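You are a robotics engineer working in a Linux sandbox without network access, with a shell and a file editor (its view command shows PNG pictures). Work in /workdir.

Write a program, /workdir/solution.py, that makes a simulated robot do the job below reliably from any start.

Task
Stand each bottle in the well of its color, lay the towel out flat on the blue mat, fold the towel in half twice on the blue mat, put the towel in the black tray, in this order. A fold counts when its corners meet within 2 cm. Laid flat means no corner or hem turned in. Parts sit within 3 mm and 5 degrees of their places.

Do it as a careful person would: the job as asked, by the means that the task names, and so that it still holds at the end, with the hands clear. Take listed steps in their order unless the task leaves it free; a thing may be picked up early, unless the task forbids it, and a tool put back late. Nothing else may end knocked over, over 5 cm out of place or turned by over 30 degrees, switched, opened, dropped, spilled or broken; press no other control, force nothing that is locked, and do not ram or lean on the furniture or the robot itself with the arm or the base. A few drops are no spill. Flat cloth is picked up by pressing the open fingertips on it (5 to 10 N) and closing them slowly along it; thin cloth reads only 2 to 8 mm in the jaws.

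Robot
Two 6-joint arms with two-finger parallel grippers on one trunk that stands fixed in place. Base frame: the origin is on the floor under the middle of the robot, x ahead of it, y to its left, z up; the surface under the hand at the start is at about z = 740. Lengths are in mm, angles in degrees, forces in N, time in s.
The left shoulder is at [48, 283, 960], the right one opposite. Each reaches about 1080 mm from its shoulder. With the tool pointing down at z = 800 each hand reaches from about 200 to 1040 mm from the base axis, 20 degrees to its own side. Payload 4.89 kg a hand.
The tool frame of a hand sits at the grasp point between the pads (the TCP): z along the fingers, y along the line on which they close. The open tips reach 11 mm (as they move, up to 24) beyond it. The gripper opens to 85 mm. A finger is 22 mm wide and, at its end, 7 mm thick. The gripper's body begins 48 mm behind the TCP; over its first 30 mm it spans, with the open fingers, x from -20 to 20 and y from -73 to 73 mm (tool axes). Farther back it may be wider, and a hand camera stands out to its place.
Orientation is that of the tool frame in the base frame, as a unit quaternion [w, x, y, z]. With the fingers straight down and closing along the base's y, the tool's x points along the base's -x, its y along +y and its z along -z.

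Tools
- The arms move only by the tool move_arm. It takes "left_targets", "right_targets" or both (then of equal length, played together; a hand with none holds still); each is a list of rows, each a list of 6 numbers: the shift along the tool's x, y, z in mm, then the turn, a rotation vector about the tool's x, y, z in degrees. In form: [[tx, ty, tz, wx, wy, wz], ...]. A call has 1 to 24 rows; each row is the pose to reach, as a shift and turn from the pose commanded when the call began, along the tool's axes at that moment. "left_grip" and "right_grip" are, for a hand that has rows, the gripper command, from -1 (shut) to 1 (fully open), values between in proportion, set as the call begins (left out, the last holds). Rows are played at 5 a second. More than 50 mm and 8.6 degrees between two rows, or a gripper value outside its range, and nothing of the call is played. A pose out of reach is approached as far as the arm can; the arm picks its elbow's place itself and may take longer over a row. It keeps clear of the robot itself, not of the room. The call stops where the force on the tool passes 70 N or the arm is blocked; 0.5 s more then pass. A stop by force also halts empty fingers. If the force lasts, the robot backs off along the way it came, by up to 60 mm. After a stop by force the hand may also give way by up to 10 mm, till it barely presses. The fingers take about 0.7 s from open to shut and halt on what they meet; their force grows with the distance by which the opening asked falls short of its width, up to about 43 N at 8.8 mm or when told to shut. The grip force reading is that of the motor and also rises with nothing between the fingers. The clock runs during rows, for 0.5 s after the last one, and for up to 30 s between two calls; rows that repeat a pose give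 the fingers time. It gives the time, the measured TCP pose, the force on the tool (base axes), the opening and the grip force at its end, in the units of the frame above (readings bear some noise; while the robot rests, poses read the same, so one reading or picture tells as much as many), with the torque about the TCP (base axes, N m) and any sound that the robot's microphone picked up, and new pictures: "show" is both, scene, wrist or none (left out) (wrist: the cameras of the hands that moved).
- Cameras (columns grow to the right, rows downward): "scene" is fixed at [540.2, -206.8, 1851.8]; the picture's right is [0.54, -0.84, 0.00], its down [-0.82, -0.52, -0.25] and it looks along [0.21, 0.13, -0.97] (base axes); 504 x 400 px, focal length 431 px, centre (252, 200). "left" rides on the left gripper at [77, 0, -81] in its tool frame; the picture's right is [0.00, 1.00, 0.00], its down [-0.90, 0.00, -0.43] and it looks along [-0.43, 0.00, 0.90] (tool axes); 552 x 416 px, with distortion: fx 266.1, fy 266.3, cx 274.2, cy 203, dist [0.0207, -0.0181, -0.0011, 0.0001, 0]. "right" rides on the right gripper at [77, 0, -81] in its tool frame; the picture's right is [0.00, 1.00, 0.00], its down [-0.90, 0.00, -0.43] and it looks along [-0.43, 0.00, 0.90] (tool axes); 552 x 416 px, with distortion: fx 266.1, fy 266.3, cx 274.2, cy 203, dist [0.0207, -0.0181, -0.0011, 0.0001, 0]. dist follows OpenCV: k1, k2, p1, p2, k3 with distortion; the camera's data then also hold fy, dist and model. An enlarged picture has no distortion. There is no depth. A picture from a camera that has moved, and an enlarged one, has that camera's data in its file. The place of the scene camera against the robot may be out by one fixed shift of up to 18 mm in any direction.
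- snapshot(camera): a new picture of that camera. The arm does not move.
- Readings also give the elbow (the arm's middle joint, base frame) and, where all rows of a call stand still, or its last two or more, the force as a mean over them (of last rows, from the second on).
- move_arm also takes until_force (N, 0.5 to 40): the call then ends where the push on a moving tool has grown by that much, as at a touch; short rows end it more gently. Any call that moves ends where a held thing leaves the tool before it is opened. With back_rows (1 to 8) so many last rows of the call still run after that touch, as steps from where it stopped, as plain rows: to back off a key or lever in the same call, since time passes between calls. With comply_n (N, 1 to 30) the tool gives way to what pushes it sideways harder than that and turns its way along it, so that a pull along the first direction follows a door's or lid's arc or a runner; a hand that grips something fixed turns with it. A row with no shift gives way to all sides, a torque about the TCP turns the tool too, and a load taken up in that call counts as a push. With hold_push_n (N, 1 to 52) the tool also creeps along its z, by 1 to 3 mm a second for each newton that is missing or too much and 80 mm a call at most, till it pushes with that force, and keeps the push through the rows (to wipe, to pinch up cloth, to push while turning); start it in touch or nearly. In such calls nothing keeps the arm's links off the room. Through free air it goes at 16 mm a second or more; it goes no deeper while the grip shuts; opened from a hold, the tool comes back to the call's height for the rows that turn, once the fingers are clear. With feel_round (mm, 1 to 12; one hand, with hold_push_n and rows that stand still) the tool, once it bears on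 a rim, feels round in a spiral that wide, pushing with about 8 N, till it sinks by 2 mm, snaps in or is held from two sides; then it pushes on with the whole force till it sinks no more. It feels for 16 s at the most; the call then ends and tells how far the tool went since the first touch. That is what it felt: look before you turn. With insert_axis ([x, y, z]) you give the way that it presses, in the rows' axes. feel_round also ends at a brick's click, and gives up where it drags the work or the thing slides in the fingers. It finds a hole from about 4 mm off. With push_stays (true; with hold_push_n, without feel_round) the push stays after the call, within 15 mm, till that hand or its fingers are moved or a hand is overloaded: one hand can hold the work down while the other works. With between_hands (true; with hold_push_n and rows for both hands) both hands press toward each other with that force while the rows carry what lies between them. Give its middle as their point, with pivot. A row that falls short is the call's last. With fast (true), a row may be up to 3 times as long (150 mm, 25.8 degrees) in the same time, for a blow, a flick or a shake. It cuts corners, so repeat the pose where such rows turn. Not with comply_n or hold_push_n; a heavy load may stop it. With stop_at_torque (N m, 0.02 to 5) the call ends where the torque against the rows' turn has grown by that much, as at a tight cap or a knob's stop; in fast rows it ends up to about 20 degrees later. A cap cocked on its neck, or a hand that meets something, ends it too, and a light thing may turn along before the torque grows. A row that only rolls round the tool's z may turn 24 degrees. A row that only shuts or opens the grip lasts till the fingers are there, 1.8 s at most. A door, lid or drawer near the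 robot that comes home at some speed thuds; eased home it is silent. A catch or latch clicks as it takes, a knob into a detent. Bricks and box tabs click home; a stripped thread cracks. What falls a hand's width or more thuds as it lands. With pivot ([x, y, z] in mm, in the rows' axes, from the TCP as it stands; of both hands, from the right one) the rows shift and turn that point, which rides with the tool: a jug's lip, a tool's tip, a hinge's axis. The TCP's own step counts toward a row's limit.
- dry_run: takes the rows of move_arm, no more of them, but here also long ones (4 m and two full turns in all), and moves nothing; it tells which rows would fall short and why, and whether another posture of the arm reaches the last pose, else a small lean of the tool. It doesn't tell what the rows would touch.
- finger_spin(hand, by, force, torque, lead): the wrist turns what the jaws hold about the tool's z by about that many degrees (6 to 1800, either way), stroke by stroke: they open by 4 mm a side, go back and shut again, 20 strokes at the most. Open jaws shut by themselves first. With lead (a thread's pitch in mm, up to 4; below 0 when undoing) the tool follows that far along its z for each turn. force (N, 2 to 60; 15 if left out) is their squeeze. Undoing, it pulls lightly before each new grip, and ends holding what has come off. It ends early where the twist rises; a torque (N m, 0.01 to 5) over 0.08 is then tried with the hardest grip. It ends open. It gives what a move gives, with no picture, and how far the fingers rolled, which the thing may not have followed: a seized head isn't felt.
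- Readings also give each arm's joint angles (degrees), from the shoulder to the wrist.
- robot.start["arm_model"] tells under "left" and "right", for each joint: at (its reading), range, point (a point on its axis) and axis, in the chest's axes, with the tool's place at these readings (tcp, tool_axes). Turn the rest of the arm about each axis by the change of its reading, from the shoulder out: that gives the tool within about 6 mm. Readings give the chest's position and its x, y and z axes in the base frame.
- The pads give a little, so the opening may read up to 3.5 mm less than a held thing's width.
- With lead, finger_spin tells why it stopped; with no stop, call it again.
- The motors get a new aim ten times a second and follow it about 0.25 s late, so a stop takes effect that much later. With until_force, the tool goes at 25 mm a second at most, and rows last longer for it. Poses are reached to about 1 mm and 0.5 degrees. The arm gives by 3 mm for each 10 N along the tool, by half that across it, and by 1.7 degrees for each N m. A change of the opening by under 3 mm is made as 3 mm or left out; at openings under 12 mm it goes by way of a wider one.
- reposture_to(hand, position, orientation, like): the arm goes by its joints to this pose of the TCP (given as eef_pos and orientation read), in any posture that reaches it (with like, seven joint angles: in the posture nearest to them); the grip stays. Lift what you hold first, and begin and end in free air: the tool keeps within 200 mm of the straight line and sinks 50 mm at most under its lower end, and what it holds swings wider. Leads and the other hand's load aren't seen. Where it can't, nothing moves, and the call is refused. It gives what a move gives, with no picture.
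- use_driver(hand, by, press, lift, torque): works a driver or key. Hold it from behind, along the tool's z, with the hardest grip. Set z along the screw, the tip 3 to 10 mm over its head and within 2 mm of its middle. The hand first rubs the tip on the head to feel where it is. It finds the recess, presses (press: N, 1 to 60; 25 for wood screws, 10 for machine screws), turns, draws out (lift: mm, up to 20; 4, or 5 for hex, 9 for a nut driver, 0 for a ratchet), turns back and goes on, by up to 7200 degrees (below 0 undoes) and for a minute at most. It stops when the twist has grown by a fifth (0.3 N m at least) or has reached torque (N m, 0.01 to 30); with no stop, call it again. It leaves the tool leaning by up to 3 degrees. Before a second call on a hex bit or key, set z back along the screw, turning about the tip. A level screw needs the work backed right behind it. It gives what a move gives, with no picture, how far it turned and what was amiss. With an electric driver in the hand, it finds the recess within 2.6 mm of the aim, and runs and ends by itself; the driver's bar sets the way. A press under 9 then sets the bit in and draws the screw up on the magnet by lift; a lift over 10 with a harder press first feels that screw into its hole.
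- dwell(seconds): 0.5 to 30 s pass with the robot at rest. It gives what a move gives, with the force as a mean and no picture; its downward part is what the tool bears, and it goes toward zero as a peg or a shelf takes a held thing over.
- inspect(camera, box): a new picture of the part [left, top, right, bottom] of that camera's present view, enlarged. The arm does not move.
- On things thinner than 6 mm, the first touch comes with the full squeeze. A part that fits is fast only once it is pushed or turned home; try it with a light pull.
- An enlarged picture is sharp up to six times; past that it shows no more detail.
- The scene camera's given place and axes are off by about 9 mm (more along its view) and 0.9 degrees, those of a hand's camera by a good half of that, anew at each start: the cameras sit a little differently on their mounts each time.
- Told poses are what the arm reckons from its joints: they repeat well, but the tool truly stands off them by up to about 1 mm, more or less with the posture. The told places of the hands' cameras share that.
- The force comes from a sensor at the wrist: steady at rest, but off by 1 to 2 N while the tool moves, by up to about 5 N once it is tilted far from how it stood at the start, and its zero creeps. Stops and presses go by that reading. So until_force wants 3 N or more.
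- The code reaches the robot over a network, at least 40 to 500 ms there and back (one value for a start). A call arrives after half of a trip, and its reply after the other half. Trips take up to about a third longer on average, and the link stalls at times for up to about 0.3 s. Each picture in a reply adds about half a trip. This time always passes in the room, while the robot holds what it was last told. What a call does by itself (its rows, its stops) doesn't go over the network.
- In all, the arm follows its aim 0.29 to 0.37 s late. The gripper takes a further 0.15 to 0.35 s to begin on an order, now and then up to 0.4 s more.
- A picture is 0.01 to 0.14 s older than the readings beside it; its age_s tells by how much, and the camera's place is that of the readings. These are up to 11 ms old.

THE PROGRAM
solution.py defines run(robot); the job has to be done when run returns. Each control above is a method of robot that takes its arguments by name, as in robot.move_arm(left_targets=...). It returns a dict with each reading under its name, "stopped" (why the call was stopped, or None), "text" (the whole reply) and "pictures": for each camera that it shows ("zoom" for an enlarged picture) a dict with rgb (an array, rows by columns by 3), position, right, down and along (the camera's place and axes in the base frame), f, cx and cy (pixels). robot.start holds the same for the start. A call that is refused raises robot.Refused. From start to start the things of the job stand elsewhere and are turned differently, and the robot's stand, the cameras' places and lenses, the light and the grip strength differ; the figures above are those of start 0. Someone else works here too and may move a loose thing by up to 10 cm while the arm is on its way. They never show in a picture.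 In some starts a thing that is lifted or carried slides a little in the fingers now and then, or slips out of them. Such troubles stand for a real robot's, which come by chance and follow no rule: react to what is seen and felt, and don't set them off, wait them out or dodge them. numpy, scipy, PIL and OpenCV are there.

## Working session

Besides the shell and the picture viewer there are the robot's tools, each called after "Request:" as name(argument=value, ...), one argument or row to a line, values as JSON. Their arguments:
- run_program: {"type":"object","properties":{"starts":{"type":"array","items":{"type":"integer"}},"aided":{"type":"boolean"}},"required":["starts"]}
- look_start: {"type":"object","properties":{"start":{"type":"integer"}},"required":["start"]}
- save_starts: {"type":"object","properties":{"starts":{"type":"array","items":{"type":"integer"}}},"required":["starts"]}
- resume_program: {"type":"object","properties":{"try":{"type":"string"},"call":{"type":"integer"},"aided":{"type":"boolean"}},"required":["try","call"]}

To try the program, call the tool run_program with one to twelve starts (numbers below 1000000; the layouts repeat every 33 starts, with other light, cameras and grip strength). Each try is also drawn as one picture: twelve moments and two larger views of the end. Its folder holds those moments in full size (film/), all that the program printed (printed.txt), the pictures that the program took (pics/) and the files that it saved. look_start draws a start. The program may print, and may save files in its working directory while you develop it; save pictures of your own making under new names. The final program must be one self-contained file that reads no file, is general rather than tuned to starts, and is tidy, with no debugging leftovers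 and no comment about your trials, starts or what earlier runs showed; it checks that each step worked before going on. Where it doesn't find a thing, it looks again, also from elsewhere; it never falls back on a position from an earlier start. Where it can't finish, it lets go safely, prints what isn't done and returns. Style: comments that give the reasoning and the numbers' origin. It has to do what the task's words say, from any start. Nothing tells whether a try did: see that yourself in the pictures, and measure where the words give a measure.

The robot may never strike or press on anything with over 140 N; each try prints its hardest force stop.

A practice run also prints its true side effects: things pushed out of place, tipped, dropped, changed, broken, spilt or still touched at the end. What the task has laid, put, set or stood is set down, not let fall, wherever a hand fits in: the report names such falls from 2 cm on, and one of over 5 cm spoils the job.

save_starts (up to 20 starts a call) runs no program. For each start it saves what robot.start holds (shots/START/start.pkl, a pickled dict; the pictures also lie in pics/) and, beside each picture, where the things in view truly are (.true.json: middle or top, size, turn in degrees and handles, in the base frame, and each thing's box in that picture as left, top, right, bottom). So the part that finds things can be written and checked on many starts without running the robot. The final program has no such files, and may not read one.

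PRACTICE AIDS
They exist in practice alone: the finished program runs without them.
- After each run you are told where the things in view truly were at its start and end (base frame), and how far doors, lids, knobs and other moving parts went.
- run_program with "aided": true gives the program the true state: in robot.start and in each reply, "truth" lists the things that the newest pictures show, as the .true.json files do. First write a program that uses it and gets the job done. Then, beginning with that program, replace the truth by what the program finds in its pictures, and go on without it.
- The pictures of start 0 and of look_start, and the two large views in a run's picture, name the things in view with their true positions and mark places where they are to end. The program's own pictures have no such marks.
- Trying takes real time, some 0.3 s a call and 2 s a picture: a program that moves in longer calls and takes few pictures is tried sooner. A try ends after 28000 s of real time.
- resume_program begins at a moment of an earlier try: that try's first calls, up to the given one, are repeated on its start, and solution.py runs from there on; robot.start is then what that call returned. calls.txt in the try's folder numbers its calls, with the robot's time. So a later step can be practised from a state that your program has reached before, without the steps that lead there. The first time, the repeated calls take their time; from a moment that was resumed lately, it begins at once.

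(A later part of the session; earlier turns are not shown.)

```bash
cd /workdir/dev; cat parts/75_hem.py parts/80_fold.py parts/90_run.py
```

```text
# ---------------------------------------------------------------- laying it flat, and the first fold

class Hem:
    """The towel held by the two ends of its near long hem. The fingers close square to the hem,
    so that what they gather is a straight pleat which spreads out again when they open."""

    YAW = -90.0                     # the right hand's camera then stays off the bottles

    def __init__(self, cloth):
        self.cloth, self.bench, self.body = cloth, cloth.bench, cloth.body

    # ---- judging

    @staticmethod
    def sides(corners):
        """Lengths of the right, far, left and near side, less what they are on a flat towel."""
        return np.array([dist(corners[k].point, corners[(k + 1) % 4].point) - TOWEL_SIZE[k % 2] for k in range(4)])

    def is_open(self, outline):
        """All four corners show, and it lies on the mat: the rest can be wiped out."""
        corners = outline.four_corners()
        return (min(corner.score for corner in corners) > 0.5 and outline.area > 0.85 * TOWEL_SIZE.prod()
                and (np.abs(self.sides(corners)) < 40).all() and abs(outline.box()[0][2]) < 12
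                and self.bench.inside("mat", MAT_SIZE, outline.points).all())

    def is_flat(self, outline):
        """A corner or hem that is turned in takes away a sharp, striped corner or at least 15 mm
        of the towel's length or breadth. A smooth one measures 98 % of its area."""
        corners = outline.four_corners()
        return (self.is_open(outline) and min(corner.score for corner in corners) > 0.7
                and self.sides(corners).min() > -10 and (outline.extents() - TOWEL_SIZE).min() > -14
                and outline.area > 0.96 * TOWEL_SIZE.prod())

    def overhangs(self, outline):
        return np.sum(outline.points[:, 0] < self.bench.near_edge + 12) > 150

    # ---- moves

    def draw_onto_mat(self, outline):
        """Presses the shut fingertips on the two far corners and slides them to their places. The
        fingers hold the cloth better than the mat does, and the rest of the towel trails behind."""
        _, far_right, far_left, _ = outline.four_corners()
        half = dist(far_left.point, far_right.point) / 2
        poses, shifts = {}, {}
        for hand, corner in (("left", far_left), ("right", far_right)):
            goal = self.cloth.mat + [NEAR + TOWEL_SIZE[0], ASIDE + SIDE[hand] * (half + 2)]
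            shifts[hand] = goal - corner.point
            best = self.cloth.best_touch(hand, [(goal - [16, SIDE[hand] * 24], yaw, 0, 0) for yaw in around(30, 30)], 0.0)
            if not best:
                raise Spoiled("the far hem is out of reach")
            poses[hand] = best[0].shifted(at_height(-shifts[hand], 0.0))
        log("wipe", shifts)  #DEV
        self.cloth.approach(poses, 0.0)
        for hand, corner in (("left", far_left), ("right", far_right)):
            if not self.cloth.outline(self.body.view(hand), poses[hand].tip[:2], 100).covers(poses[hand].tip[:2]):
                raise Spoiled("the towel has been moved")
        self.cloth.wipe({hand: (poses[hand], shifts[hand]) for hand in HANDS}, self.cloth.PUSH, step=7)

    def way(self, span, *stations):
        """Both hands, `span` apart, through stations (x from the near hem's place, height)."""
        def pose(hand, x, z):
            xy = self.cloth.mat + [NEAR + x, ASIDE + SIDE[hand] * span / 2]
            return self.body.arms[hand].leaning(at_height(xy, MAT_Z + z), self.YAW, toward=0.0)

        return {hand: [pose(hand, x, z) for x, z in stations] for hand in HANDS}

    def lift(self, span, *stations):
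        rise, way = self.cloth.shifted_tips(40 * UP), self.way(span, *stations)
        self.cloth.carry({hand: [rise[hand], *way[hand]] for hand in HANDS}, step=25, rest=4)

    def fold(self, outline):
        """Pinched up at both ends of its long middle line and lifted, the towel hangs in two equal
        halves, 124 mm below the fingers. It is then laid down with its hems toward the robot."""
        near_right, far_right, far_left, near_left = outline.four_corners()
        ends = {"left": [near_left, far_left], "right": [near_right, far_right]}
        self.cloth.approach(self.middle_grips(ends), PINCH)
        seen = {hand: [self.cloth.corner_seen(hand, corner, 15) for corner in ends[hand]] for hand in HANDS}
        if not all(corner and corner.score > 0.4 for corners in seen.values() for corner in corners):
            raise Spoiled("the towel has been moved")
        self.cloth.pinch(self.middle_grips(seen), PINCH)
        peek(self.body, "pinched")  #DEV
        span = self.cloth.span() - 1
        self.lift(span, (110, 165), (-10, 165))
        peek(self.body, "hanging")  #DEV
        self.cloth.carry(self.way(span, (-12, 128), (60, 55), (100, 24), (124, 12)), step=16, rest=1)
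        peek(self.body, "down")  #DEV
        self.cloth.release({hand: path[0] for hand, path in self.way(span, (154, 14)).items()})

    def middle_grips(self, ends):
        poses = {}
        for hand, (near, far) in ends.items():
            along = unit(far.point - near.point)
            spot = (near.point + far.point) / 2 - SIDE[hand] * END * left_of(along)
            poses[hand] = tip_pose(spot, MAT_Z + LAYER, heading(along) + self.YAW, 0, PINCH)
        return poses
# ---------------------------------------------------------------- the second fold, and the tray

class Folder:
    """The halved towel is pinched up at both ends of its middle line and lifted, so that its two
    ends hang side by side, and is then laid down like a sheet. Its corners are never touched."""

    WIDTH = 45.0
    HEM_TILT = 32.0     # at 18 degrees or less the fingers only catch the upper of two hems
    STRIP = 9.0         # of the lower hem must lie bare for the fingers' edges

    def __init__(self, cloth):
        self.cloth, self.bench, self.body = cloth, cloth.bench, cloth.body

    # ---- judging

    @staticmethod
    def measures(outline, size, under, over):
        """Whether the outline is a full rectangle of about this size. Halves whose corners miss
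        each other by 20 mm make it 10 mm longer across the fold, or 20 mm longer along it."""
        excess = outline.extents() - size
        log("measures", excess.min(0), np.median(excess, 0), excess.max(0), round(outline.area / np.prod(size), 3))  #DEV
        return bool((excess > -np.array(under)).all() and (excess < over).all() and outline.area > 0.88 * np.prod(size))

    def is_half(self, outline):
        return self.measures(outline, TOWEL_SIZE / [2, 1], (12, 16), (10, 14))

    def is_quarter(self, outline):
        return self.measures(outline, TOWEL_SIZE / 2, (16, 20), (20, 14))

    def confirm(self, hand, corners):
        """Makes sure, just before the fingers go down, that nobody has moved the towel."""
        outline = self.cloth.outline(self.body.view(hand), corners, 100)
        gaps = [np.linalg.norm(outline.points - corner, axis=1).min() if outline else np.inf for corner in corners]
        log("confirm", np.array(gaps))  #DEV
        if max(gaps) > 10:
            raise Spoiled("the towel has been moved")

    # ---- second fold

    def course(self, poses, turn, stations):
        """The hands' ways when they turn the line between them back by `turn` and carry its middle
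        through the stations. Where one falls short it swings about that line, which runs along x.
        Returns the ways with the largest swing, or None."""
        middle = np.mean([pose.tip for pose in poses.values()], axis=0)
        square = rotation(-turn * UP)
        paths, largest = {hand: [] for hand in poses}, 0
        for (hand, pose), station in itertools.product(poses.items(), stations):
            tip = station + at_height(square @ (pose.tip - middle), 0.0)
            for swing in sorted(range(-45, 46, 5), key=abs):
                axes = rotation([swing, 0, 0]) @ square @ pose.axes
                step = Pose(tip - tip_reach(0) * axes[:, 2], axes)
                if self.body.arms[hand].reaches(step):
                    break
            else:
                return None
            paths[hand].append(step)
            largest = max(largest, abs(swing))
        return paths, largest

    def plan_second(self, hem, fold):
        """The right hand takes the two hems, the left one the first fold. Returns their poses and
        the stations of the lay: 176 mm hang down, and a draw of 235 mm pulls the lower end taut."""
        along, plans = unit(fold - hem), []
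        for tilt, end in itertools.product((0, 10), (-40, -80, 0, 35)):
            poses = {"right": edge_pose(hem, MAT_Z, along, self.HEM_TILT, self.WIDTH),
                     "left": tip_pose(fold - 7 * along, MAT_Z + 2 * LAYER, heading(along), tilt, self.WIDTH)}
            stations = [at_height((hem + fold) / 2, MAT_Z + 110)] + [
                at_height(self.cloth.mat + [-85, end + y], MAT_Z + z)
                for y, z in ((235, 215), (222, 170), (110, 75), (45, 28), (0, 14), (-30, 14))]
            course = self.course(poses, heading(along), stations)
            if course and all(self.cloth.fits(hand, pose, self.WIDTH) > 5 for hand, pose in poses.items()):
                plans.append((course[1] + 2 * tilt + abs(end + 40) / 10, poses, stations))
        log("fold plan", [round(p[0]) for p in plans])  #DEV
        if not plans:
            raise Spoiled("the middle line is out of reach")
        return min(plans, key=lambda plan: plan[0])[1:]

    def bare_strip(self, hem, along):
        """Strokes the upper layer back till a strip of the lower hem lies bare, so that the edges
        of the fingers land on the lower layer and gather both. Returns the middle of that hem."""
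        hover = edge_pose(hem, MAT_Z + 25, along, self.HEM_TILT, self.WIDTH)
        for _ in range(5):
            self.body.move({"right": hover}, step=15, rest=2, show="wrist")
            view = self.body.view("right")
            offset = hem_offset(view, hem, -along, 35)
            if offset is None:
                break
            hem = hem - offset * along
            strips = [ledge(view, hem + side * left_of(along) * self.WIDTH / 2, -along, 7) for side in (-1, 1)]
            tlog("strip", offset, strips)  #DEV
            if min(strips) > self.STRIP - 2:
                return hem
            pose = edge_pose(hem + (max(strips) + 5) * along, MAT_Z + 2 * LAYER, along, self.HEM_TILT, self.WIDTH)
            self.cloth.wipe({"right": (pose, (self.STRIP - min(strips) + 2) * along)}, 5.0)
        raise Spoiled("the lower hem would not show")

    def fold(self, outline):
        near_right, far_right, far_left, near_left = (corner.point for corner in outline.four_corners())
        hem, fold = (near_right + near_left) / 2, (far_right + far_left) / 2
        along = -left_of(unit(near_left - near_right + far_left - far_right))
        middle = (hem + fold) / 2
        hem, fold = outline.side_at(middle, -along), outline.side_at(middle, along)
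        poses, stations = self.plan_second(hem, fold)
        self.cloth.approach(poses, self.WIDTH)
        self.confirm("right", [hem + side * 100 * left_of(along) for side in (-1, 1)])
        hem = self.bare_strip(hem, along)
        poses["right"] = edge_pose(hem + along, MAT_Z + LAYER / 2, along, self.HEM_TILT, self.WIDTH)
        self.cloth.pinch(poses, self.WIDTH)
        peek(self.body, "pinched")  #DEV
        course = self.course({hand: self.body.pose(hand) for hand in HANDS}, heading(along), stations)
        if course is None:
            raise Spoiled("the fold is out of reach")
        self.cloth.carry({hand: path[:2] for hand, path in course[0].items()}, step=22, rest=4)
        peek(self.body, "hanging")  #DEV
        self.cloth.carry({hand: path[2:-1] for hand, path in course[0].items()}, step=16, rest=1)
        peek(self.body, "down")  #DEV
        self.cloth.release({hand: path[-1] for hand, path in course[0].items()})

    # ---- the tray

    def scoop(self, outline):
        """Takes the middle of the second fold, which joins all four layers. The hand leans by 12
        degrees so that its outer finger slides on the mat, and follows the closing fingers so
        that the inner one stays put: if it moved, it would drag the top layer along."""
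        pose, _ = outline.box()
        inward, width = polar(pose[2] + 90), 36.0
        fold = outline.side_at(pose[:2], -inward, 20)
        axes = tool_axes(pose[2], 12, pose[2] + 90)
        slope = abs(axes[2, 1])
        grip = Pose(at_height(fold + (width / 2 - 8) * inward, MAT_Z + (width / 2 + 7) * slope) - tip_reach(width) * axes[:, 2], axes)
        self.cloth.approach({"right": grip}, width)
        self.confirm("right", [fold + side * 50 * left_of(inward) for side in (-1, 1)])
        self.cloth.touch({"right": grip}, 3.0)
        self.cloth.holding.add("right")
        start = self.body.pose("right")
        for opening in np.linspace(width, 0, 4)[1:]:
            half = (width - max(opening, 4)) / 2
            self.body.move({"right": start.shifted(at_height(half * inward, 0.8 - half * slope))}, rest=1, widths={"right": opening})
        peek(self.body, "scooped")  #DEV
        self.cloth.check_hold("the fingers closed on nothing")

    def over_tray(self, along, z):
        """The right hand over the tray's long middle line, leaned forward as far as reach wants it."""
        arm, tray = self.body.arms["right"], self.bench.poses["tray"]
        turn = wrap(tray[2], 180)
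        tip = at_height(tray[:2] + along * polar(turn + 90), z)
        for tilt in range(0, 45, 3):
            axes = tool_axes(turn, tilt)
            pose = Pose(tip - tip_reach(0) * axes[:, 2], axes)
            if arm.reaches(pose):
                break
        return arm.nearest(pose)

    def put_in_tray(self, outline):
        """The packet is hung beside the tray's left wall and drawn in over it, which pulls all its
        layers taut again. 183 mm hang down, and the tray's floor is 225 mm long."""
        self.scoop(outline)
        here = self.body.pose("right")
        lift = [here.shifted(np.array(shift, float)) for shift in ((0, 0, 25), (0, 50, 120), (0, 90, 210))]
        self.cloth.carry({"right": lift + [self.over_tray(150, TRAY_RIM_Z + 200)]}, step=22, rest=3, show="wrist")
        self.bench.check_tray(self.body.view("right"))
        peek(self.body, "over the tray")  #DEV
        self.cloth.carry({"right": [self.over_tray(along, z) for along, z in (
            (150, TRAY_RIM_Z + 190), (135, TRAY_RIM_Z + 140), (40, TRAY_RIM_Z + 55), (-35, TRAY_FLOOR_Z + 28), (-78, TRAY_FLOOR_Z + 16))]},
            step=14, rest=1)
        peek(self.body, "in the tray")  #DEV
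        self.cloth.release({"right": self.over_tray(-88, TRAY_FLOOR_Z + 16)})

    def is_in_tray(self):
        tray = self.bench.poses["tray"]
        view = self.bench.look_from({"right": (tray[0] - 20, tray[1], 960, 0)})["right"]
        outline = self.cloth.outline(view, tray[:2], 220, z=TRAY_FLOOR_Z + 8)
        noted(outline)  #DEV
        return bool(outline) and self.measures(outline, TOWEL_SIZE / 2, (25, 30), (25, 22)) and self.bench.inside("tray", TRAY_SIZE, outline.points, 6).all()
# ---------------------------------------------------------------- the whole job

TOWEL_STEPS = ("lay the towel flat", "fold it once", "fold it a second time", "put it in the tray")


class TowelJob:
    """Looks at the towel before every move and does the next step only if the last one shows as
    done. Whatever goes wrong, it starts over by laying the towel flat."""

    ROUNDS = 60

    def __init__(self, bench):
        self.bench, self.cloth = bench, Cloth(bench)
        self.spreader, self.hem, self.folder = Spreader(self.cloth), Hem(self.cloth), Folder(self.cloth)
        self.done = 0       # steps seen to be done
        self.tried = 0      # steps carried out
        self.attempts = []  # to get it flat, since the last fold or heap

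    def run(self):
        for _ in range(self.ROUNDS):
            try:
                if self.advance():
                    return
            except Spoiled as trouble:
                log("SPOILED", trouble)  #DEV
                self.cloth.put_down()
        raise GiveUp("too many tries")

    def advance(self):
        """One look and one move. True once the towel lies folded in the tray."""
        tried = self.tried
        if tried == 4 and self.folder.is_in_tray():
            self.done = 4
            return True
        outline = self.cloth.look()
        if tried == 3 and self.folder.is_quarter(outline):
            self.done, move = 3, self.folder.put_in_tray
        elif tried == 2 and self.folder.is_half(outline):
            self.done, move = 2, self.folder.fold
        elif self.hem.is_flat(outline):
            self.done, move, self.attempts = 1, self.hem.fold, []
        else:
            self.done, move = 0, self.flatten
        log("== step", self.done, move.__qualname__, f"#{_CALLS[0]}")  #DEV
        STEP_HOOK(self)  #DEV
        self.tried = self.done
        move(outline)
        self.tried = self.done + 1
        return False

    def flatten(self, outline):
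        """The mildest remedy that the towel's state allows, unless that has just failed twice."""
        if self.hem.overhangs(outline) and self.attempts[-2:] != ["draw", "draw"]:
            self.attempts.append("draw")
            self.hem.draw_onto_mat(outline)
        elif self.attempts.count("lay") < 2 and (corners := self.spreader.long_hem(outline)):
            self.attempts.append("lay")
            self.spreader.lay_again(corners)
        else:
            self.attempts = []
            self.spreader.open_heap(outline)
        log("did", self.attempts[-1:] or "heap")  #DEV


def run(robot):
    robot = Spy(robot)  #DEV
    bench = Bench(Body(robot))
    bench.survey()
    left_over = BottleSorter(bench).run()
    dump_bench(bench)  #DEV
    log("== bottles done", left_over, f"#{_CALLS[0]}")  #DEV
    job = TowelJob(bench)
    job.run()
    log("== all done", f"#{_CALLS[0]}")  #DEV
    bench.park()
```

```bash
cd /workdir/dev; cat parts/70_spread.py parts/35_cloth_vision.py; cat r_all.py
```

```text
# ---------------------------------------------------------------- step 2: opening the towel out

class Spreader:
    """Gravity sorts the towel out. Hung from one corner, its lowest point is the opposite one;
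    stretched between those two and laid down, it shows the other two; and hung from the ends of
    a long hem, it can be laid open. How far the hands get apart tells which corners they hold."""

    INSET = 33.0        # of the pinch on a tip of the heap
    HANG_Z = 1045.0     # the towel then hangs just clear of the table

    def __init__(self, cloth):
        self.cloth, self.bench, self.body = cloth, cloth.bench, cloth.body
        self.yaws = {}      # at which each hand's corner points to the other hand
        self.used = {}      # how much of the long hem each hand's pinch takes up
        self.failed = []    # tips that could not be got hold of since the towel last moved

    # ---- corners

    def grip(self, hand, corner):
        """Square to a hem if it is a clean corner, else across the tip, or askew where room or reach
        want it. Returns the pose, and the option with the length of hem that it uses; or None."""
        ways = [(self.INSET * corner.inward, heading(corner.inward) + skew, 40 + abs(skew), corner.inward, 40.0)
                for skew in around(45, 15)]
        if corner.score > 0.5:
            ways += [(END * corner.hem + DEEP * corner.short_hem, heading(corner.hem), 0, corner.hem, END),
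                     (END * corner.short_hem + DEEP * corner.hem, heading(corner.short_hem), 10, corner.hem, FLAP + PINCH)]
        options = [(corner.point + offset, yaw + flip, cost, wrap(-90 * SIDE[hand] - heading(body)), used)
                   for offset, yaw, cost, body, used in ways for flip in (0, 180)]
        return self.cloth.best_touch(hand, sorted(options, key=lambda option: option[2]), PINCH)

    def long_hem(self, outline):
        """Two of the towel's own corners whose long hems run toward each other, or None."""
        best, best_score = None, 0.5
        for left, right in itertools.permutations(outline.corners, 2):
            line = right.point - left.point
            if (line[1] < 0 and 290 < np.linalg.norm(line) < 410 and left.across @ right.across > 0
                    and min(unit(line) @ left.hem, -unit(line) @ right.hem) > 0.75):
                score = min(left.score, right.score) * np.interp(np.linalg.norm(line), [290, 385], [0.6, 1.0])
                if score > best_score and self.grip("left", left) and self.grip("right", right):
                    best, best_score = {"left": left, "right": right}, score
        return best

    def take(self, corners):
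        """Pinches a corner with each of these hands, after a near look at it."""
        self.failed += [corner.point for corner in corners.values()]
        grips = {hand: self.grip(hand, corner) for hand, corner in corners.items()}
        if not all(grips.values()):
            raise Spoiled("a corner is out of reach")
        self.cloth.approach({hand: pose for hand, (pose, _) in grips.items()}, PINCH)
        for hand, corner in corners.items():
            seen, spot = self.cloth.corner_seen(hand, corner, 25), grips[hand][1][0]
            if seen:
                grips[hand] = self.grip(hand, seen) or grips[hand]
            elif not self.cloth.outline(self.body.view(hand), spot, 100).covers(spot):
                raise Spoiled("the towel has been moved")
            _, yaw, _, turn, self.used[hand] = grips[hand][1]
            self.yaws[hand] = yaw + turn
        self.cloth.pinch({hand: pose for hand, (pose, _) in grips.items()}, PINCH)

    def holding_at(self, hand, xy, z):
        return self.body.arms[hand].leaning(at_height(xy, z), self.yaws[hand])

    def spread_to(self, stations, span):
        """Ways for both hands, `span` apart along y, through stations (x, y from the mat's middle, z)."""
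        return {hand: [self.holding_at(hand, self.cloth.mat + [x, y + SIDE[hand] * span / 2], z) for x, y, z in stations]
                for hand in HANDS}

    # ---- moves

    def open_heap(self, outline):
        """Starts from the likeliest corner that the left hand reaches."""
        def promise(corner):    # a tip that stands out from the heap is likely to lie in one layer
            tried = sum(dist(corner.point, point) < 25 for point in self.failed)
            return corner.score + dist(corner.point, outline.centre) / 300 - corner.angle / 400 - tried

        corner = next((c for c in sorted(outline.corners, key=promise, reverse=True) if self.grip("left", c)), None)
        if corner is None:
            return self.fetch(outline)
        self.bench.park(["right"])
        for left_to_try in (3, 2, 1, 0):
            self.take({"left": corner})
            corner, length = self.draw_out()
            # Only from one corner to the opposite one is the towel this long.
            if length > 422 or not left_to_try:
                break
            self.cloth.let_go(["left"])
        self.take({"right": corner})
        self.lay_open()

    def lay_again(self, pair):
        self.take(pair)
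        self.lay_open()

    def draw_out(self):
        """The left hand hangs the towel up and lays it out along y, drawing it 25 mm farther than
        it can be long, so that the end lies flat. Returns that end and its distance."""
        start = np.array([self.cloth.mat[0] - 45, max(self.cloth.mat[1] - 60, -120)])
        lift = [self.cloth.shifted_tips(by * UP)["left"] for by in (40, 200)]
        self.cloth.carry({"left": lift + [self.holding_at("left", start + [0, y], 1190) for y in (250, 0)]}, step=35, rest=3)
        self.cloth.carry({"left": [self.holding_at("left", start + [0, y], z)
                                   for y, z in ((15, 1140), (230, 880), (400, 785), (480, 762))]}, step=30)
        self.failed = []
        outline, tip = self.cloth.look(), self.body.pose("left").tip[:2]
        ends = [corner for corner in outline.corners if corner.point[1] < tip[1] - 150]
        if not ends:
            raise Spoiled("the towel did not hang out")
        end = max(ends, key=lambda corner: dist(corner.point, tip) + 40 * corner.score)
        log("drawn", round(dist(end.point, tip)), round(end.score, 2))  #DEV
        return end, dist(end.point, tip)

    def fetch(self, outline):
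        """The right hand brings a towel that lies beyond the left one's reach back to the mat."""
        self.bench.park(["left"])
        pose = self.cloth.touch_pose("right", outline.points.mean(0), PINCH)
        if not pose:
            raise GiveUp("the towel lies out of reach")
        self.cloth.approach({"right": pose}, PINCH, look=False)
        self.cloth.pinch({"right": pose}, PINCH)
        self.cloth.put_down(on_mat=True)

    def lay_open(self):
        """Changes corners till the hands hold a long hem, and lays the towel down from it."""
        for _ in range(3):
            span = self.stretch()
            log("expected", TOWEL_SIZE[1] - sum(self.used.values()))  #DEV
            if abs(span + sum(self.used.values()) - TOWEL_SIZE[1]) < 32:
                return self.lay_over_edge(span)
            self.change_corner(span)
        raise Spoiled("no long hem was got hold of")

    def lay_over_edge(self, span):
        """The free hem meets the mat first, and the hands draw toward the robot, some 70 mm farther
        than the towel hangs, which drags it smooth. On the table the pinches would leave the held
        hem pleated or tucked under; so it is let go past the near edge, where it hangs straight."""
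        edge = self.bench.near_edge - self.cloth.mat[0]
        way = self.spread_to([(edge + x, ASIDE, z) for x, z in (
            (300, self.HANG_Z), (300, 1000), (285, 965), (120, 820), (40, 775), (-25, 760))], span)
        self.cloth.carry({hand: path[:1] for hand, path in way.items()}, step=30, rest=4)
        self.cloth.carry({hand: path[1:] for hand, path in way.items()}, step=24)
        self.cloth.let_go(HANDS, 30.0)

    def stretch(self):
        """Lifts the towel and draws the hands apart till it pulls. Returns their distance."""
        middle = [(-40, 70, self.HANG_Z)]
        # Rising by different ways, the hands must not get farther apart than they are.
        lift, up = self.cloth.shifted_tips(110 * UP), self.spread_to(middle, min(self.cloth.span() - 25, 380))
        self.cloth.carry({hand: [lift[hand], *up[hand]] for hand in HANDS}, step=30, rest=2)
        return self.cloth.pull_taut(self.spread_to(middle, 520))

    def change_corner(self, span):
        """Lays the towel down toward the robot, so that its free corners trail. The long hem of
        each runs to one of the hands: that hand holds on, and the other takes the corner.
        The corner of the upper layer is best, as the lower one would twist the towel."""
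        self.cloth.carry(self.spread_to([(65, 90, 1000), (55, 90, 940), (-70, 90, 810), (-150, 90, 758)], span), step=25)
        outline, choices = self.cloth.look(), []
        for corner, (keeper, taker) in itertools.product(outline.corners, (HANDS, HANDS[::-1])):
            line = self.body.pose(keeper).tip[:2] - corner.point
            length = np.linalg.norm(line)
            if corner.score > 0.35 and 270 < length < 410 and unit(line) @ corner.hem > 0.7 and self.grip(taker, corner):
                choices.append((corner.score + outline.stripe_runs_on(corner) - abs(length - 355) / 100, taker, corner))
        log("choices", [(round(c[0], 2), c[1], c[2].point) for c in choices])  #DEV
        if not choices:
            raise Spoiled("no free corner shows")
        _, taker, corner = max(choices, key=lambda choice: choice[0])
        self.cloth.let_go([taker])
        self.take({taker: corner})
# ---------------------------------------------------------------- seeing the towel

TOWEL_SIZE = np.array([296.0, 396.0])   # measured lying flat; the stripes run the long way
LAYER = 1.2                             # thickness of the cloth, by feel
STRIPE_INSET = 15.0                     # the outer stripes run 11.5 and 18.5 mm from the long hems


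def is_beige(rgb):
    """The towel's ground: its red is 1.06 of its green and 1.25 of its blue. The arms are greyer."""
    red, green, blue = np.moveaxis(rgb, -1, 0)
    return (red > 0.96 * green) & (red < 1.2 * green) & (red > 1.13 * blue) & (red < 1.55 * blue) & (red > 70)


def is_pale(rgb):
    """The mat's and the table's red is 0.7 of their green: this limit lies half way to the
    towel's, and so marks a blurred hem in its middle."""
    return (rgb[..., 0] > 0.93 * rgb[..., 1]) & (rgb[..., 0] > 48)


class Corner(NamedTuple):
    point: np.ndarray
    inward: np.ndarray      # halves its angle
    hem: np.ndarray         # along the side that has a stripe beside it: the long hem
    angle: float
    score: float            # 1 if it looks like one of the towel's own corners, 0 if not at all

    @property
    def across(self):
        """Square to the long hem, into the cloth."""
        return left_of(self.hem) * np.sign(cross(self.hem, self.inward))

    @property
    def short_hem(self):
        return 2 * (self.inward @ self.hem) * self.inward - self.hem


class Outline:
    """The towel as one view shows it from above, on a grid of millimetres from `low` to `high`.
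    `allowed` tells where it can lie: the floor, the caddy and the card are beige too."""

    def __init__(self, view, low, high, allowed, z):
        self.view, self.low, self.z = view, np.floor(low), z
        xy = np.stack(np.meshgrid(*[np.arange(a, b) for a, b in zip(self.low, high)]), -1)
        colors = view.color_at(at_height(xy, z))
        usable = allowed(xy) & (view.label_at(at_height(xy, z)) != UNSEEN)
        sure = cv2.morphologyEx((is_beige(colors) & usable).astype(np.uint8), cv2.MORPH_OPEN, disc(3))
        self.beige = is_pale(colors) & usable & (cv2.dilate(sure, disc(13)) > 0)
        # The stripes are as blue as the mat and 6 mm wide: closing the gaps takes them in.
        count, parts = cv2.connectedComponents(cv2.morphologyEx(self.beige.astype(np.uint8), cv2.MORPH_CLOSE, disc(13)))
        # What else is pale on the table has no stripes.
        sizes = np.minimum(np.bincount(parts[sure > 0], minlength=count),
                           30 * np.bincount(parts[colors[..., 2] > colors[..., 0]], minlength=count))
        sizes[0] = 0
        self.points, self.corners, self.area = np.zeros((0, 2)), [], 0.0
        if sizes.max() > 1000:
            contour = max(cv2.findContours((parts == sizes.argmax()).astype(np.uint8), cv2.RETR_EXTERNAL,
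                                           cv2.CHAIN_APPROX_NONE)[0], key=len)
            self._trace(contour[:, 0].astype(float) + self.low)

    def _trace(self, points):
        """Spaces the outline's points evenly, anticlockwise, and finds its corners."""
        points = sum(np.roll(points, k, 0) for k in range(-2, 3)) / 5
        signed = cross(points, np.roll(points, -1, 0)).sum() / 2
        points = points if signed > 0 else points[::-1]
        lengths = np.r_[0, np.cumsum(np.linalg.norm(np.diff(points, axis=0), axis=1))]
        points = np.stack([np.interp(np.arange(lengths[-1]), lengths, c) for c in points.T], 1)
        self.normals = -left_of(unit(np.roll(points, -4, 0) - np.roll(points, 4, 0)))
        self.points, self.area = points + 0.5 * self.normals, abs(signed) + len(points) / 2
        self.centre = (points.min(0) + points.max(0)) / 2
        ahead, behind = unit(np.roll(points, -24, 0) - points), unit(np.roll(points, 24, 0) - points)
        angles = np.degrees(np.arctan2(cross(ahead, behind), (ahead * behind).sum(1))) % 360
        sharpest = np.min([np.roll(angles, k) for k in range(-22, 23)], 0)
        self.corners = [self._corner(i) for i in np.flatnonzero((angles == sharpest) & (angles < 140))]

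    def _corner(self, index):
        tip = self.points[index]
        sides = [self.points.take(index + way * np.arange(5, 36), 0, mode="wrap") for way in (1, -1)]
        a, b = (unit(side[-12:].mean(0) - side[:12].mean(0)) for side in sides)
        angle = np.degrees(np.arctan2(cross(a, b), a @ b)) % 360
        if not 30 < angle < 150:
            return Corner(tip, unit(sides[0][-1] + sides[1][-1] - 2 * tip), a, angle, 0.0)
        meeting = sides[0].mean(0) + a * cross(sides[1].mean(0) - sides[0].mean(0), b) / cross(a, b)
        blunt = dist(meeting, tip)
        score, hem, _ = max((self._striped(meeting, a, b), a, 0), (self._striped(meeting, b, a), b, 1), key=lambda s: s[0])
        score *= np.interp(abs(angle - 90), [15, 45], [1, 0.3]) * np.interp(blunt, [5, 14], [1, 0.3])
        return Corner(meeting if blunt < 6 else tip, unit(a + b), hem, angle, float(score))

    def _beige_share(self, points):
        u, v = np.rint(points - self.low).astype(int).T
        return self.beige[v.clip(0, len(self.beige) - 1), u.clip(0, self.beige.shape[1] - 1)].mean()

    def _striped(self, corner, hem, other):
        """How well the cloth shows a stripe at its proper distance from this side of a corner."""
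        def beige(insets):
            spots = grid(np.arange(7, 42, 2), insets)
            return self._beige_share(corner + other * (spots[:, 1:] / abs(cross(hem, other))) + hem * spots[:, :1])

        return max(beige([inset - 7]) * (1 - beige([inset])) * beige([inset + 9, inset + 18])
                   for inset in STRIPE_INSET + around(5, 1))

    def stripe_runs_on(self, corner):
        """How much of a corner's stripe still shows 110 to 190 mm on, from 0 to 1."""
        steps = np.arange(110, 190, 2.0)[:, None]
        lines = [corner.point + corner.across * (STRIPE_INSET + shift) + steps * turned(corner.hem, turn)
                 for shift, turn in grid(around(8, 2), around(10, 1))]
        return max((1 - self._beige_share(line)) * self._beige_share(line + 12 * corner.across)
                   * self._beige_share(line - 8 * corner.across) for line in lines)

    def __bool__(self):
        return bool(self.area > 2500)

    def open_share(self):
        """Share of the outline that borders on the bare table or mat, and not on something in the way."""
        labels = [self.view.label_at(at_height(self.points + self.normals * out, self.z)) for out in (5, 12)]
        return float(np.isin(labels, (TABLE, MAT)).any(0).mean())

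    def extreme(self, direction):
        return self.points[np.argmax(self.points @ direction)]

    def corner_near(self, point, within):
        near = [corner for corner in self.corners if dist(corner.point, point) < within]
        return min(near, key=lambda corner: dist(corner.point, point) - 15 * corner.score, default=None)

    def covers(self, point):
        return bool(self) and cv2.pointPolygonTest(self.points.astype(np.float32), tuple(map(float, point)), True) > -5

    def box(self):
        """The smallest rectangle round it: pose (x, y, turn within 45 degrees) and size."""
        turn = wrap(cv2.minAreaRect(self.points.astype(np.float32))[2], 90)
        points = turned(self.points, -turn)
        return np.r_[turned((points.min(0) + points.max(0)) / 2, turn), turn], np.ptp(points, axis=0)

    def extents(self):
        """Its extents along the two sides of that rectangle (columns), at 13 stations (rows)."""
        pose, size = self.box()
        points = local(self.points, pose)
        return np.array([[np.ptp(points[np.abs(points[:, 1 - k] - share * size[1 - k]) < 4, k]) for k in (0, 1)]
                         for share in np.linspace(-0.4, 0.4, 13)])

    def four_corners(self):
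        """Near right, far right, far left, near left; those that are blunt score nothing."""
        found = []
        for outward in polar(self.box()[0][2] + np.array([-135, -45, 45, 135])):
            tip = self.extreme(outward)
            found.append(self.corner_near(tip, 12) or Corner(tip, -outward, left_of(outward), 180.0, 0.0))
        return found

    def side_at(self, point, outward, half_length=10.0):
        """Where the outline crosses the line through `point` in the direction `outward`."""
        offsets = self.points - point
        near = (np.abs(cross(outward, offsets)) < half_length) & (self.normals @ outward > 0.3)
        return point + outward * np.median(offsets[near] @ outward) if near.any() else None


def strip_of(view, middle, outward, along, across, z):
    """Colors of a straight strip of the table: one row for each offset in `along` the edge
    through `middle`, one column for each offset in `across` it, outward."""
    xy = middle + along[:, None, None] * left_of(outward) + across[None, :, None] * outward
    return view.color_at(at_height(xy, z))


def hem_offset(view, middle, outward, half_length, reach=25.0, z=MAT_Z + LAYER):
    """How far outward of `middle` the cloth ends, or None if no straight edge shows there."""
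    along, across = around(half_length, 1.0), around(reach, 0.25)
    cloth = is_pale(strip_of(view, middle, outward, along, across, z))
    share = cloth.mean(0)
    if share[:8].mean() < 0.6 or share[-8:].mean() > 0.2:
        return None
    return float(across[np.flatnonzero(share > 0.5 * share[:8].mean())[-1]])


def ledge(view, hem, outward, half_length, reach=24.0):
    """Width of the bare strip between a hem and the edge of a layer that lies on it, or 0. Seen
    from outside, that edge shows as a step from its dark side to its lit top."""
    across = -np.arange(1.0, reach, 0.25)
    colors = strip_of(view, hem, outward, around(half_length, 1.0), across, MAT_Z + 2 * LAYER)
    light = cv2.GaussianBlur(np.log(colors[..., 0] + 10), (0, 0), 1.5)
    steps = np.median(light[:, 6:] - light[:, :-6], axis=0)
    log("ledge", np.round(steps[6:].max(), 3), -across[9 + steps[6:].argmax()], np.round(np.sort(steps[6:])[-12], 3))  #DEV
    return float(-across[9 + steps[6:].argmax()]) if steps[6:].max() > 0.12 else 0.0
_run = run
def run(robot):
    MAX_STEPS[0] = 12
    LIMIT[0] = 2700
    try: _run(robot)
    except DevStop: print("dev stop")
    except GiveUp as e: print("gave up", e)
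```

```bash
cd /workdir/dev; cat parts/40_bench.py; for r in 062 063 064; do echo == $r; grep -E '^T |variant|swing|SPOILED' ../runs/${r}_start12/log.txt; done
```

```text
# ---------------------------------------------------------------- the work place

class GiveUp(Exception):
    """A step cannot be finished; the text says why."""


class Bench:
    """Where the mat, the caddy, the tray and the bottles are, and moves that keep clear of them."""

    TRAVEL_Z = 970.0    # a carried bottle then passes 38 mm over the tips of the others

    def __init__(self, body):
        self.body = body
        self.poses = {}
        self.bottles = {}
        self.near_edge = None

    # ---- getting about

    def route(self, hand, goal, height):
        """Up to `height`, across, and down to the goal."""
        arm, here = self.body.arms[hand], self.body.pose(hand)
        return [arm.nearest(here.raised_to(max(here.point[2], height))) if here.point[2] < height - 1 else here,
                arm.nearest(goal.raised_to(height)) if goal.point[2] < height - 1 else goal, goal]

    def travel(self, goals, height=TRAVEL_Z, **options):
        return self.body.move({hand: self.route(hand, goal, height) for hand, goal in goals.items()}, **options)

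    @staticmethod
    def rest_pose(hand):
        """Beside the trunk, where the arm hides nothing of the table from the scene camera."""
        return Pose(np.array([470.0, 520.0 * SIDE[hand], 1000.0]), tool_axes(0))

    def park(self, hands=HANDS, **options):
        away = {hand: self.rest_pose(hand) for hand in hands
                if dist(self.body.pose(hand).point, self.rest_pose(hand).point) > 20}
        if away:
            self.travel(away, **options)

    def look_from(self, spots, **options):
        """Pictures from the hands' cameras, the fingers pointing down at (x, y, z, yaw)."""
        goals = {hand: self.body.arms[hand].nearest(Pose(np.array(spot[:3], float), tool_axes(spot[3])))
                 for hand, spot in spots.items()}
        self.travel(goals, height=900.0, rest=2, show="wrist", widths=dict.fromkeys(spots, OPEN), **options)
        return {hand: self.body.view(hand) for hand in spots}

    def inside(self, name, size, points, margin=0.0):
        return (np.abs(local(points, self.poses[name])) < np.array(size) / 2 + margin).all(-1)

    def surface_z(self, points):
        """Height of what a thing would lie on."""
        z = np.where(self.inside("mat", MAT_SIZE, points), MAT_Z, TABLE_Z)
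        return np.where(self.inside("tray", TRAY_SIZE, points), TRAY_FLOOR_Z, z)

    def clearance(self, points, skip=None):
        """Least distance of the points from the bottles (but one), the caddy and the far side,
        where the instruction card leans back from about 30 mm behind the mat."""
        gaps = [bottle.distance(points).min() for color, bottle in self.bottles.items() if color != skip]
        beyond = np.c_[np.abs(local(points, self.poses["caddy"])) - CADDY_SIZE / 2, points[:, 2] - CADDY_Z]
        gaps.append(beyond.max(1).min())
        far = self.poses["mat"][0] + MAT_SIZE[0] / 2 + 30
        gaps.append((far + 0.25 * (points[:, 2] - TABLE_Z) - points[:, 0]).min())
        return min(gaps)

    # ---- the mat, the caddy and the tray

    def search(self, name, view, reach=None):
        """Finds a flat thing in a view, anywhere or near its last place: pose, score and sighting."""
        pattern = PATTERNS[name]
        step, turn = {"mat": (15, 6), "tray": (15, 10), "caddy": (12, 20)}[name]
        if reach is None:
            centres = grid(np.arange(600, 1040, step), np.arange(-750, 750, step))
            turns = np.arange(-90, pattern.period - 90, turn)
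        else:
            centres = self.poses[name][:2] + grid(*[around(reach, step / 2)] * 2)
            turns = self.poses[name][2] + around(reach / 4, turn / 2) * (name != "mat")
        pose, score = pattern.search(view, centres, np.unique(turns))
        pose, sighting = pattern.measure(view, pose)
        return pose, score, sighting

    def find(self, name):
        """Looks for a flat thing with the scene camera and then from the hands, till it is found."""
        for hand, y in ((None, 0), ("right", -380), ("right", -80), ("left", 250), (None, 0)):
            if hand is None:
                self.park(rest=2, show="scene")
                view = self.body.view("scene")
            else:
                self.park([other for other in HANDS if other != hand])
                view = self.look_from({hand: (780, y, 1080, 0)})[hand]
            pose, score, sighting = self.search(name, view)
            log("find", name, pose, score)  #DEV
            if score > 0.55:
                self.poses[name] = pose
                return view, name, sighting
        raise GiveUp(f"the {name} was not found")

    def survey(self):
        """Finds everything, and measures how the cameras sit: the wells leave a bottle about
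        1 mm of play, while the cameras' given places are some 5 mm off. Seen from several
        sides and heights, the caddy and the mat only stay put with the right correction."""
        sightings = [self.find("mat"), self.find("caddy")]
        tray_view = self.find("tray")[0]
        (mat_x, mat_y, _), (caddy_x, caddy_y, _) = self.poses["mat"], self.poses["caddy"]
        overhead = []
        for left, right in (((1080, 0), (1020, 0)), ((1000, -80), (910, -80)),
                            ((930, 10), (910, 0)), ((1000, 90), (910, 80))):
            views = self.look_from({"left": (mat_x - 60, max(mat_y + 110, caddy_y + 400), *left),
                                    "right": (caddy_x, caddy_y, *right)})
            overhead += views.values()
            for hand, name in (("left", "mat"), ("right", "caddy"), ("right", "mat")):
                _, score, sighting = self.search(name, views[hand], reach=45)
                if score > 0.35 and len(sighting[0]) > 25:
                    sightings.append((views[hand], name, sighting))
        self.calibrate(sightings)
        for view in overhead + [tray_view]:
            view.set_fix(self.body.fixes[view.camera])
        self.poses["tray"] = self.search("tray", tray_view, reach=60)[0]
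        self.find_near_edge(sightings[0][0])
        self.find_bottles(COLOR_NAMES, overhead)

    def find_near_edge(self, view):
        """The x at which the table ends toward the robot; the mat's edge if that does not show."""
        mat_x, mat_y, _ = self.poses["mat"]
        xs = mat_x - MAT_SIZE[0] / 2 - np.arange(0, 150, 2.0)
        points = at_height(grid(xs, mat_y + around(400, 20)), TABLE_Z)
        share = (view.label_at(points) == TABLE).reshape(len(xs), -1).mean(1)
        self.near_edge = xs[share >= 0.7 * share.max()].min()
        log("near edge", self.near_edge - mat_x)  #DEV

    def calibrate(self, sightings):
        """Fits the cameras' fixes. A sighting that fits badly (of a thing that was moved in
        between, say) is left out and the fit repeated."""
        poses = {name: self.poses[name] for name in ("mat", "caddy")}
        while True:
            fixes, found, misfits = fit_cameras(sightings, poses)
            log("calibrate", fixes, found, np.array(misfits) * 10)  #DEV
            if max(misfits) < 1.0 or len(sightings) <= 6:
                break
            sightings.pop(int(np.argmax(misfits)))
        self.body.fixes = fixes
        self.poses.update(found)

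    def check_caddy(self, view):
        """Measures the caddy anew in a near view. False if it does not show there."""
        pattern = PATTERNS["caddy"]
        pose, sighting = pattern.measure(view, self.poses["caddy"])
        if pattern.scores(view, pose[None])[0] < 0.4:
            pose, score, sighting = self.search("caddy", view, reach=120)
            if score < 0.4:
                return False
        log("caddy", pose, len(sighting[0]), pattern.scores(view, pose[None])[0], truth(self.body, "caddy"))  #DEV
        if len(sighting[0]) >= 40:
            self.move_caddy(pose)
        return True

    def move_caddy(self, pose):
        """Notes the caddy's new place; the bottles that stand in it go along."""
        for color, bottle in self.bottles.items():
            if self.in_well(bottle):
                self.bottles[color] = bottle._replace(foot=at_height(placed(WELLS[color], pose), bottle.foot[2]))
        self.poses["caddy"] = pose

    def check_tray(self, view):
        """Measures the tray anew in a near view, if it shows there."""
        pose, score, sighting = self.search("tray", view, reach=120)
        log("tray", self.poses["tray"], pose, score, len(sighting[0]), truth(self.body, "tray"))  #DEV
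        if score > 0.6 and len(sighting[0]) > 40:
            self.poses["tray"] = pose

    def refind_caddy(self):
        old = self.poses["caddy"]
        self.find("caddy")
        new, self.poses["caddy"] = self.poses["caddy"], old
        self.move_caddy(new)

    # ---- the bottles

    def at_home(self, color):
        return Bottle(color, at_height(placed(WELLS[color], self.poses["caddy"]), WELL_FLOOR_Z), UP)

    def in_well(self, bottle):
        return bottle.upright and dist(bottle.foot, self.at_home(bottle.color).foot) < 6

    def astray(self):
        return [color for color in COLOR_NAMES if color not in self.bottles or not self.in_well(self.bottles[color])]

    def check_wells(self):
        """Looks into the caddy from above and notes which bottles stand in their wells."""
        self.park(["left"])
        for again in (False, True):
            x, y, _ = self.poses["caddy"]
            view = self.look_from({"right": (x + 50, y, 1010, 0)})["right"]
            if self.check_caddy(view) or again:
                break
            self.refind_caddy()
        for color in COLOR_NAMES:
            if stands_there(view, self.at_home(color)):
                self.bottles[color] = self.at_home(color)
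            elif color not in self.astray():
                del self.bottles[color]

    def free_places(self, centre=None, reach=130):
        """Points of the table's top, outside the caddy, where a bottle could be."""
        if centre is None:
            xy = grid(np.arange(560, self.poses["mat"][0] + 260, 5), np.arange(-780, 780, 5))
        else:
            xy = centre[:2] + grid(*[around(reach, 4)] * 2)
        xy = xy[~self.inside("caddy", CADDY_SIZE, xy, 8)]
        return at_height(xy, self.surface_z(xy))

    def find_bottles(self, colors, views):
        """Finds bottles anywhere on the table. In one slanted view a standing bottle looks much
        like a lying one, so each candidate is judged by the three views that show it best."""
        places = self.free_places()
        for color in colors:
            found = [find_bottle(view, color, places, lying) for view in views for lying in (False, True)]
            best, best_score = None, 0.5
            for bottle, own_score in found:
                if own_score > 0.5:
                    scores = sorted(bottle_scores(view, color, bottle.foot[None], bottle.axis[None])[0] for view in views)
                    score = 0.9 * np.mean(scores[-3:]) + 0.1 * own_score
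                    if score > best_score:
                        best, best_score = bottle, score
            log("bottle", COLOR_NAMES[color], best, best_score)  #DEV
            self.bottles.pop(color, None)
            if best is not None:
                self.bottles[color] = best

    def recount_bottles(self):
        """Looks over the whole table for the bottles that are not in their wells."""
        self.check_wells()
        mat_x, mat_y, _ = self.poses["mat"]
        self.park(rest=2, show="scene")
        whole = self.body.view("scene")
        views = [self.body.close_up(whole, at_height(grid([560, 1080], [mat_y - 500, mat_y + 350]), TABLE_Z))]
        for shift in (0, 1):
            views += self.look_from({"left": (mat_x - 110 + 90 * shift, mat_y + 240 - 100 * shift, 1060, -30 * shift),
                                     "right": (mat_x - 20 - 90 * shift, mat_y - 200 - 100 * shift, 1060, 30 - 30 * shift)}).values()
        self.find_bottles(self.astray(), views)
== 062
T #150 look [[646, -194, 747], [942, -200, 743], [945, 191, 752], [651, 197, 749]] 1.0 752.0 d01 296 d23 294 d03 391 d12 391 max 492 v2 area 0.999 open 1.00 [794.    0.1  -0.5] [305.3 397.4] [295.7 394. ] [299.1 397.1] [(941, -198, 1.0), (949, 194, 1.0), (650, 198, 1.0), (644, -195, 1.0)]
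T #158 pinched [[642, -174, 746], [938, -184, 743], [947, 173, 747], [651, 181, 748]] 0.92 759.0 d01 296 d23 296 d03 355 d12 357 max 464
swing 10
T #160 hanging [[628, 158, 770], [919, 130, 772], [930, 172, 779], [636, 164, 766]] 0.06 963.0 d01 292 d23 294 d03 11 d12 44 max 302
T #162 down [[622, 99, 743], [920, 105, 743], [929, 100, 747], [632, 105, 748]] 0.51 767.0 d01 298 d23 297 d03 13 d12 11 max 307
T #168 look [[622, 99, 743], [920, 105, 743], [927, 99, 747], [631, 103, 748]] 0.52 754.0 d01 298 d23 296 d03 11 d12 10 max 305 v4 area 0.510 open 1.00 [775.2   7.7   0.5] [307.9 200.7] [299.5 197.5] [307.1 200.1] [(928, -86, 0.8), (928, 103, 1.0), (621, 102, 0.1), (626, -93, 1.0)]
T #177 look [[609, 104, 741], [895, 79, 746], [889, 59, 751], [610, 108, 748]] 0.48 762.0 d01 287 d23 283 d03 8 d12 21 max 287 v6 area 0.462 open 0.97 [737.9  -3.6  -5.8] [297.2 198.8] [276.1 179.7] [293.  196.9] [(861, -94, 0.3), (896, 78, 0.8), (608, 108, 1.0), (587, -87, 1.0)]
== 063
T #150 look [[646, -194, 747], [942, -200, 743], [945, 191, 752], [651, 197, 749]] 1.0 752.0 d01 296 d23 294 d03 391 d12 391 max 492 v2 area 0.999 open 1.00 [794.    0.1  -0.5] [305.3 397.4] [295.7 394. ] [299.1 397.1] [(941, -198, 1.0), (949, 194, 1.0), (650, 198, 1.0), (644, -195, 1.0)]
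T #158 pinched [[640, -176, 746], [937, -186, 743], [945, 175, 747], [649, 180, 748]] 0.93 759.0 d01 297 d23 296 d03 356 d12 361 max 466
swing 0
T #160 hanging [[549, 155, 772], [843, 149, 768], [847, 167, 773], [553, 162, 768]] 0.06 967.0 d01 294 d23 294 d03 9 d12 19 max 298
T #162 down [[550, 85, 719], [840, 98, 743], [844, 98, 749], [550, 98, 732]] 0.49 769.0 d01 291 d23 294 d03 18 d12 7 max 296
T #167 laid [[556, 85, 713], [840, 98, 743], [844, 99, 749], [551, 98, 729]] 0.49 758.0 d01 286 d23 294 d03 21 d12 7 max 294
variant {'pitch': 65, 'toe': 12, 'back': -10, 'high': 10, 'short': 0.0, 'wide': 60.0}
T #169 look [[556, 85, 713], [840, 98, 743], [844, 99, 749], [551, 98, 729]] 0.49 758.0 d01 286 d23 294 d03 21 d12 7 max 294 v4 area 0.432 open 0.79 [717.    3.5   0. ] [261. 200.] [258.  194.8] [259.4 199. ] [(848, -95, 1.0), (845, 99, 1.0), (587, 101, 0.3), (587, -94, 0.4)]
T #174 gripped [[580, 84, 740], [838, 99, 743], [843, 99, 749], [551, 97, 756]] 0.5 758.0 d01 258 d23 292 d03 36 d12 8 max 292
T #176 over [[757, 85, 810], [839, 99, 743], [843, 99, 750], [763, 98, 840]] 0.27 840.0 d01 107 d23 120 d03 33 d12 8 max 123
T #178 down [[817, 85, 750], [839, 99, 743], [843, 99, 748], [824, 97, 780]] 0.24 781.0 d01 27 d23 37 d03 33 d12 6 max 40
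T #180 opened [[850, 85, 760], [839, 99, 743], [843, 99, 745], [856, 98, 743]] 0.26 762.0 d01 25 d23 13 d03 22 d12 4 max 25
T #184 look [[850, 85, 760], [839, 99, 743], [843, 99, 745], [856, 98, 743]] 0.26 762.0 d01 25 d23 13 d03 22 d12 4 max 25 v12 area 0.251 open 1.00 [781.5   2.9  -0. ] [150.  203.2] [144.9 198.2] [150. 203.] [(857, -98, 1.0), (856, 97, 1.0), (709, 105, 0.0), (712, -99, 0.0)]
== 064
T #150 look [[646, -194, 747], [942, -200, 743], [945, 191, 752], [651, 197, 749]] 1.0 752.0 d01 296 d23 294 d03 391 d12 391 max 492 v2 area 0.999 open 1.00 [794.    0.1  -0.5] [305.3 397.4] [295.7 394. ] [299.1 397.1] [(941, -198, 1.0), (949, 194, 1.0), (650, 198, 1.0), (644, -195, 1.0)]
T #158 pinched [[643, -179, 746], [940, -185, 743], [944, 174, 747], [648, 178, 748]] 0.93 759.0 d01 297 d23 296 d03 357 d12 359 max 466
swing 0
T #160 hanging [[566, 155, 773], [858, 146, 768], [863, 166, 778], [569, 162, 773]] 0.06 968.0 d01 292 d23 294 d03 8 d12 23 max 297
T #162 down [[564, 93, 737], [861, 96, 743], [863, 93, 749], [567, 98, 746]] 0.49 768.0 d01 297 d23 296 d03 11 d12 7 max 299
T #167 laid [[564, 93, 736], [861, 95, 743], [872, 74, 748], [577, 96, 747]] 0.52 760.0 d01 297 d23 296 d03 17 d12 24 max 309
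variant {'pitch': 72, 'toe': 16, 'back': -10, 'high': 12, 'short': 9.0, 'wide': 60.0}
T #169 look [[564, 93, 736], [861, 95, 743], [872, 74, 748], [577, 96, 747]] 0.52 760.0 d01 297 d23 296 d03 17 d12 24 max 309 v4 area 0.467 open 0.91 [729.6  -2.   -1. ] [285.2 201.6] [276.2 197.2] [279.3 200.6] [(867, -99, 1.0), (873, 72, 0.1), (853, 93, 0.1), (597, 96, 0.1), (587, -101, 0.1)]
T #174 gripped [[565, 93, 747], [861, 95, 743], [871, 75, 748], [576, 96, 744]] 0.52 760.0 d01 296 d23 296 d03 12 d12 23 max 307
T #176 over [[785, 94, 828], [861, 95, 743], [872, 74, 750], [782, 97, 816]] 0.3 831.0 d01 114 d23 114 d03 13 d12 25 max 119
T #178 down [[850, 95, 768], [862, 95, 743], [874, 74, 749], [847, 98, 757]] 0.26 770.0 d01 28 d23 37 d03 12 d12 25 max 37
T #180 opened [[868, 94, 750], [862, 94, 743], [876, 75, 747], [864, 97, 744]] 0.27 764.0 d01 9 d23 25 d03 8 d12 24 max 25
T #184 look [[868, 94, 750], [862, 94, 743], [876, 75, 747], [864, 97, 744]] 0.27 764.0 d01 9 d23 25 d03 8 d12 24 max 25 v12 area 0.252 open 1.00 [800.5  -1.   -0. ] [152. 207.] [146.  198.8] [151. 204.] [(876, -98, 1.0), (869, 97, 0.7), (728, 104, 0.1), (725, -102, 0.1)]
```

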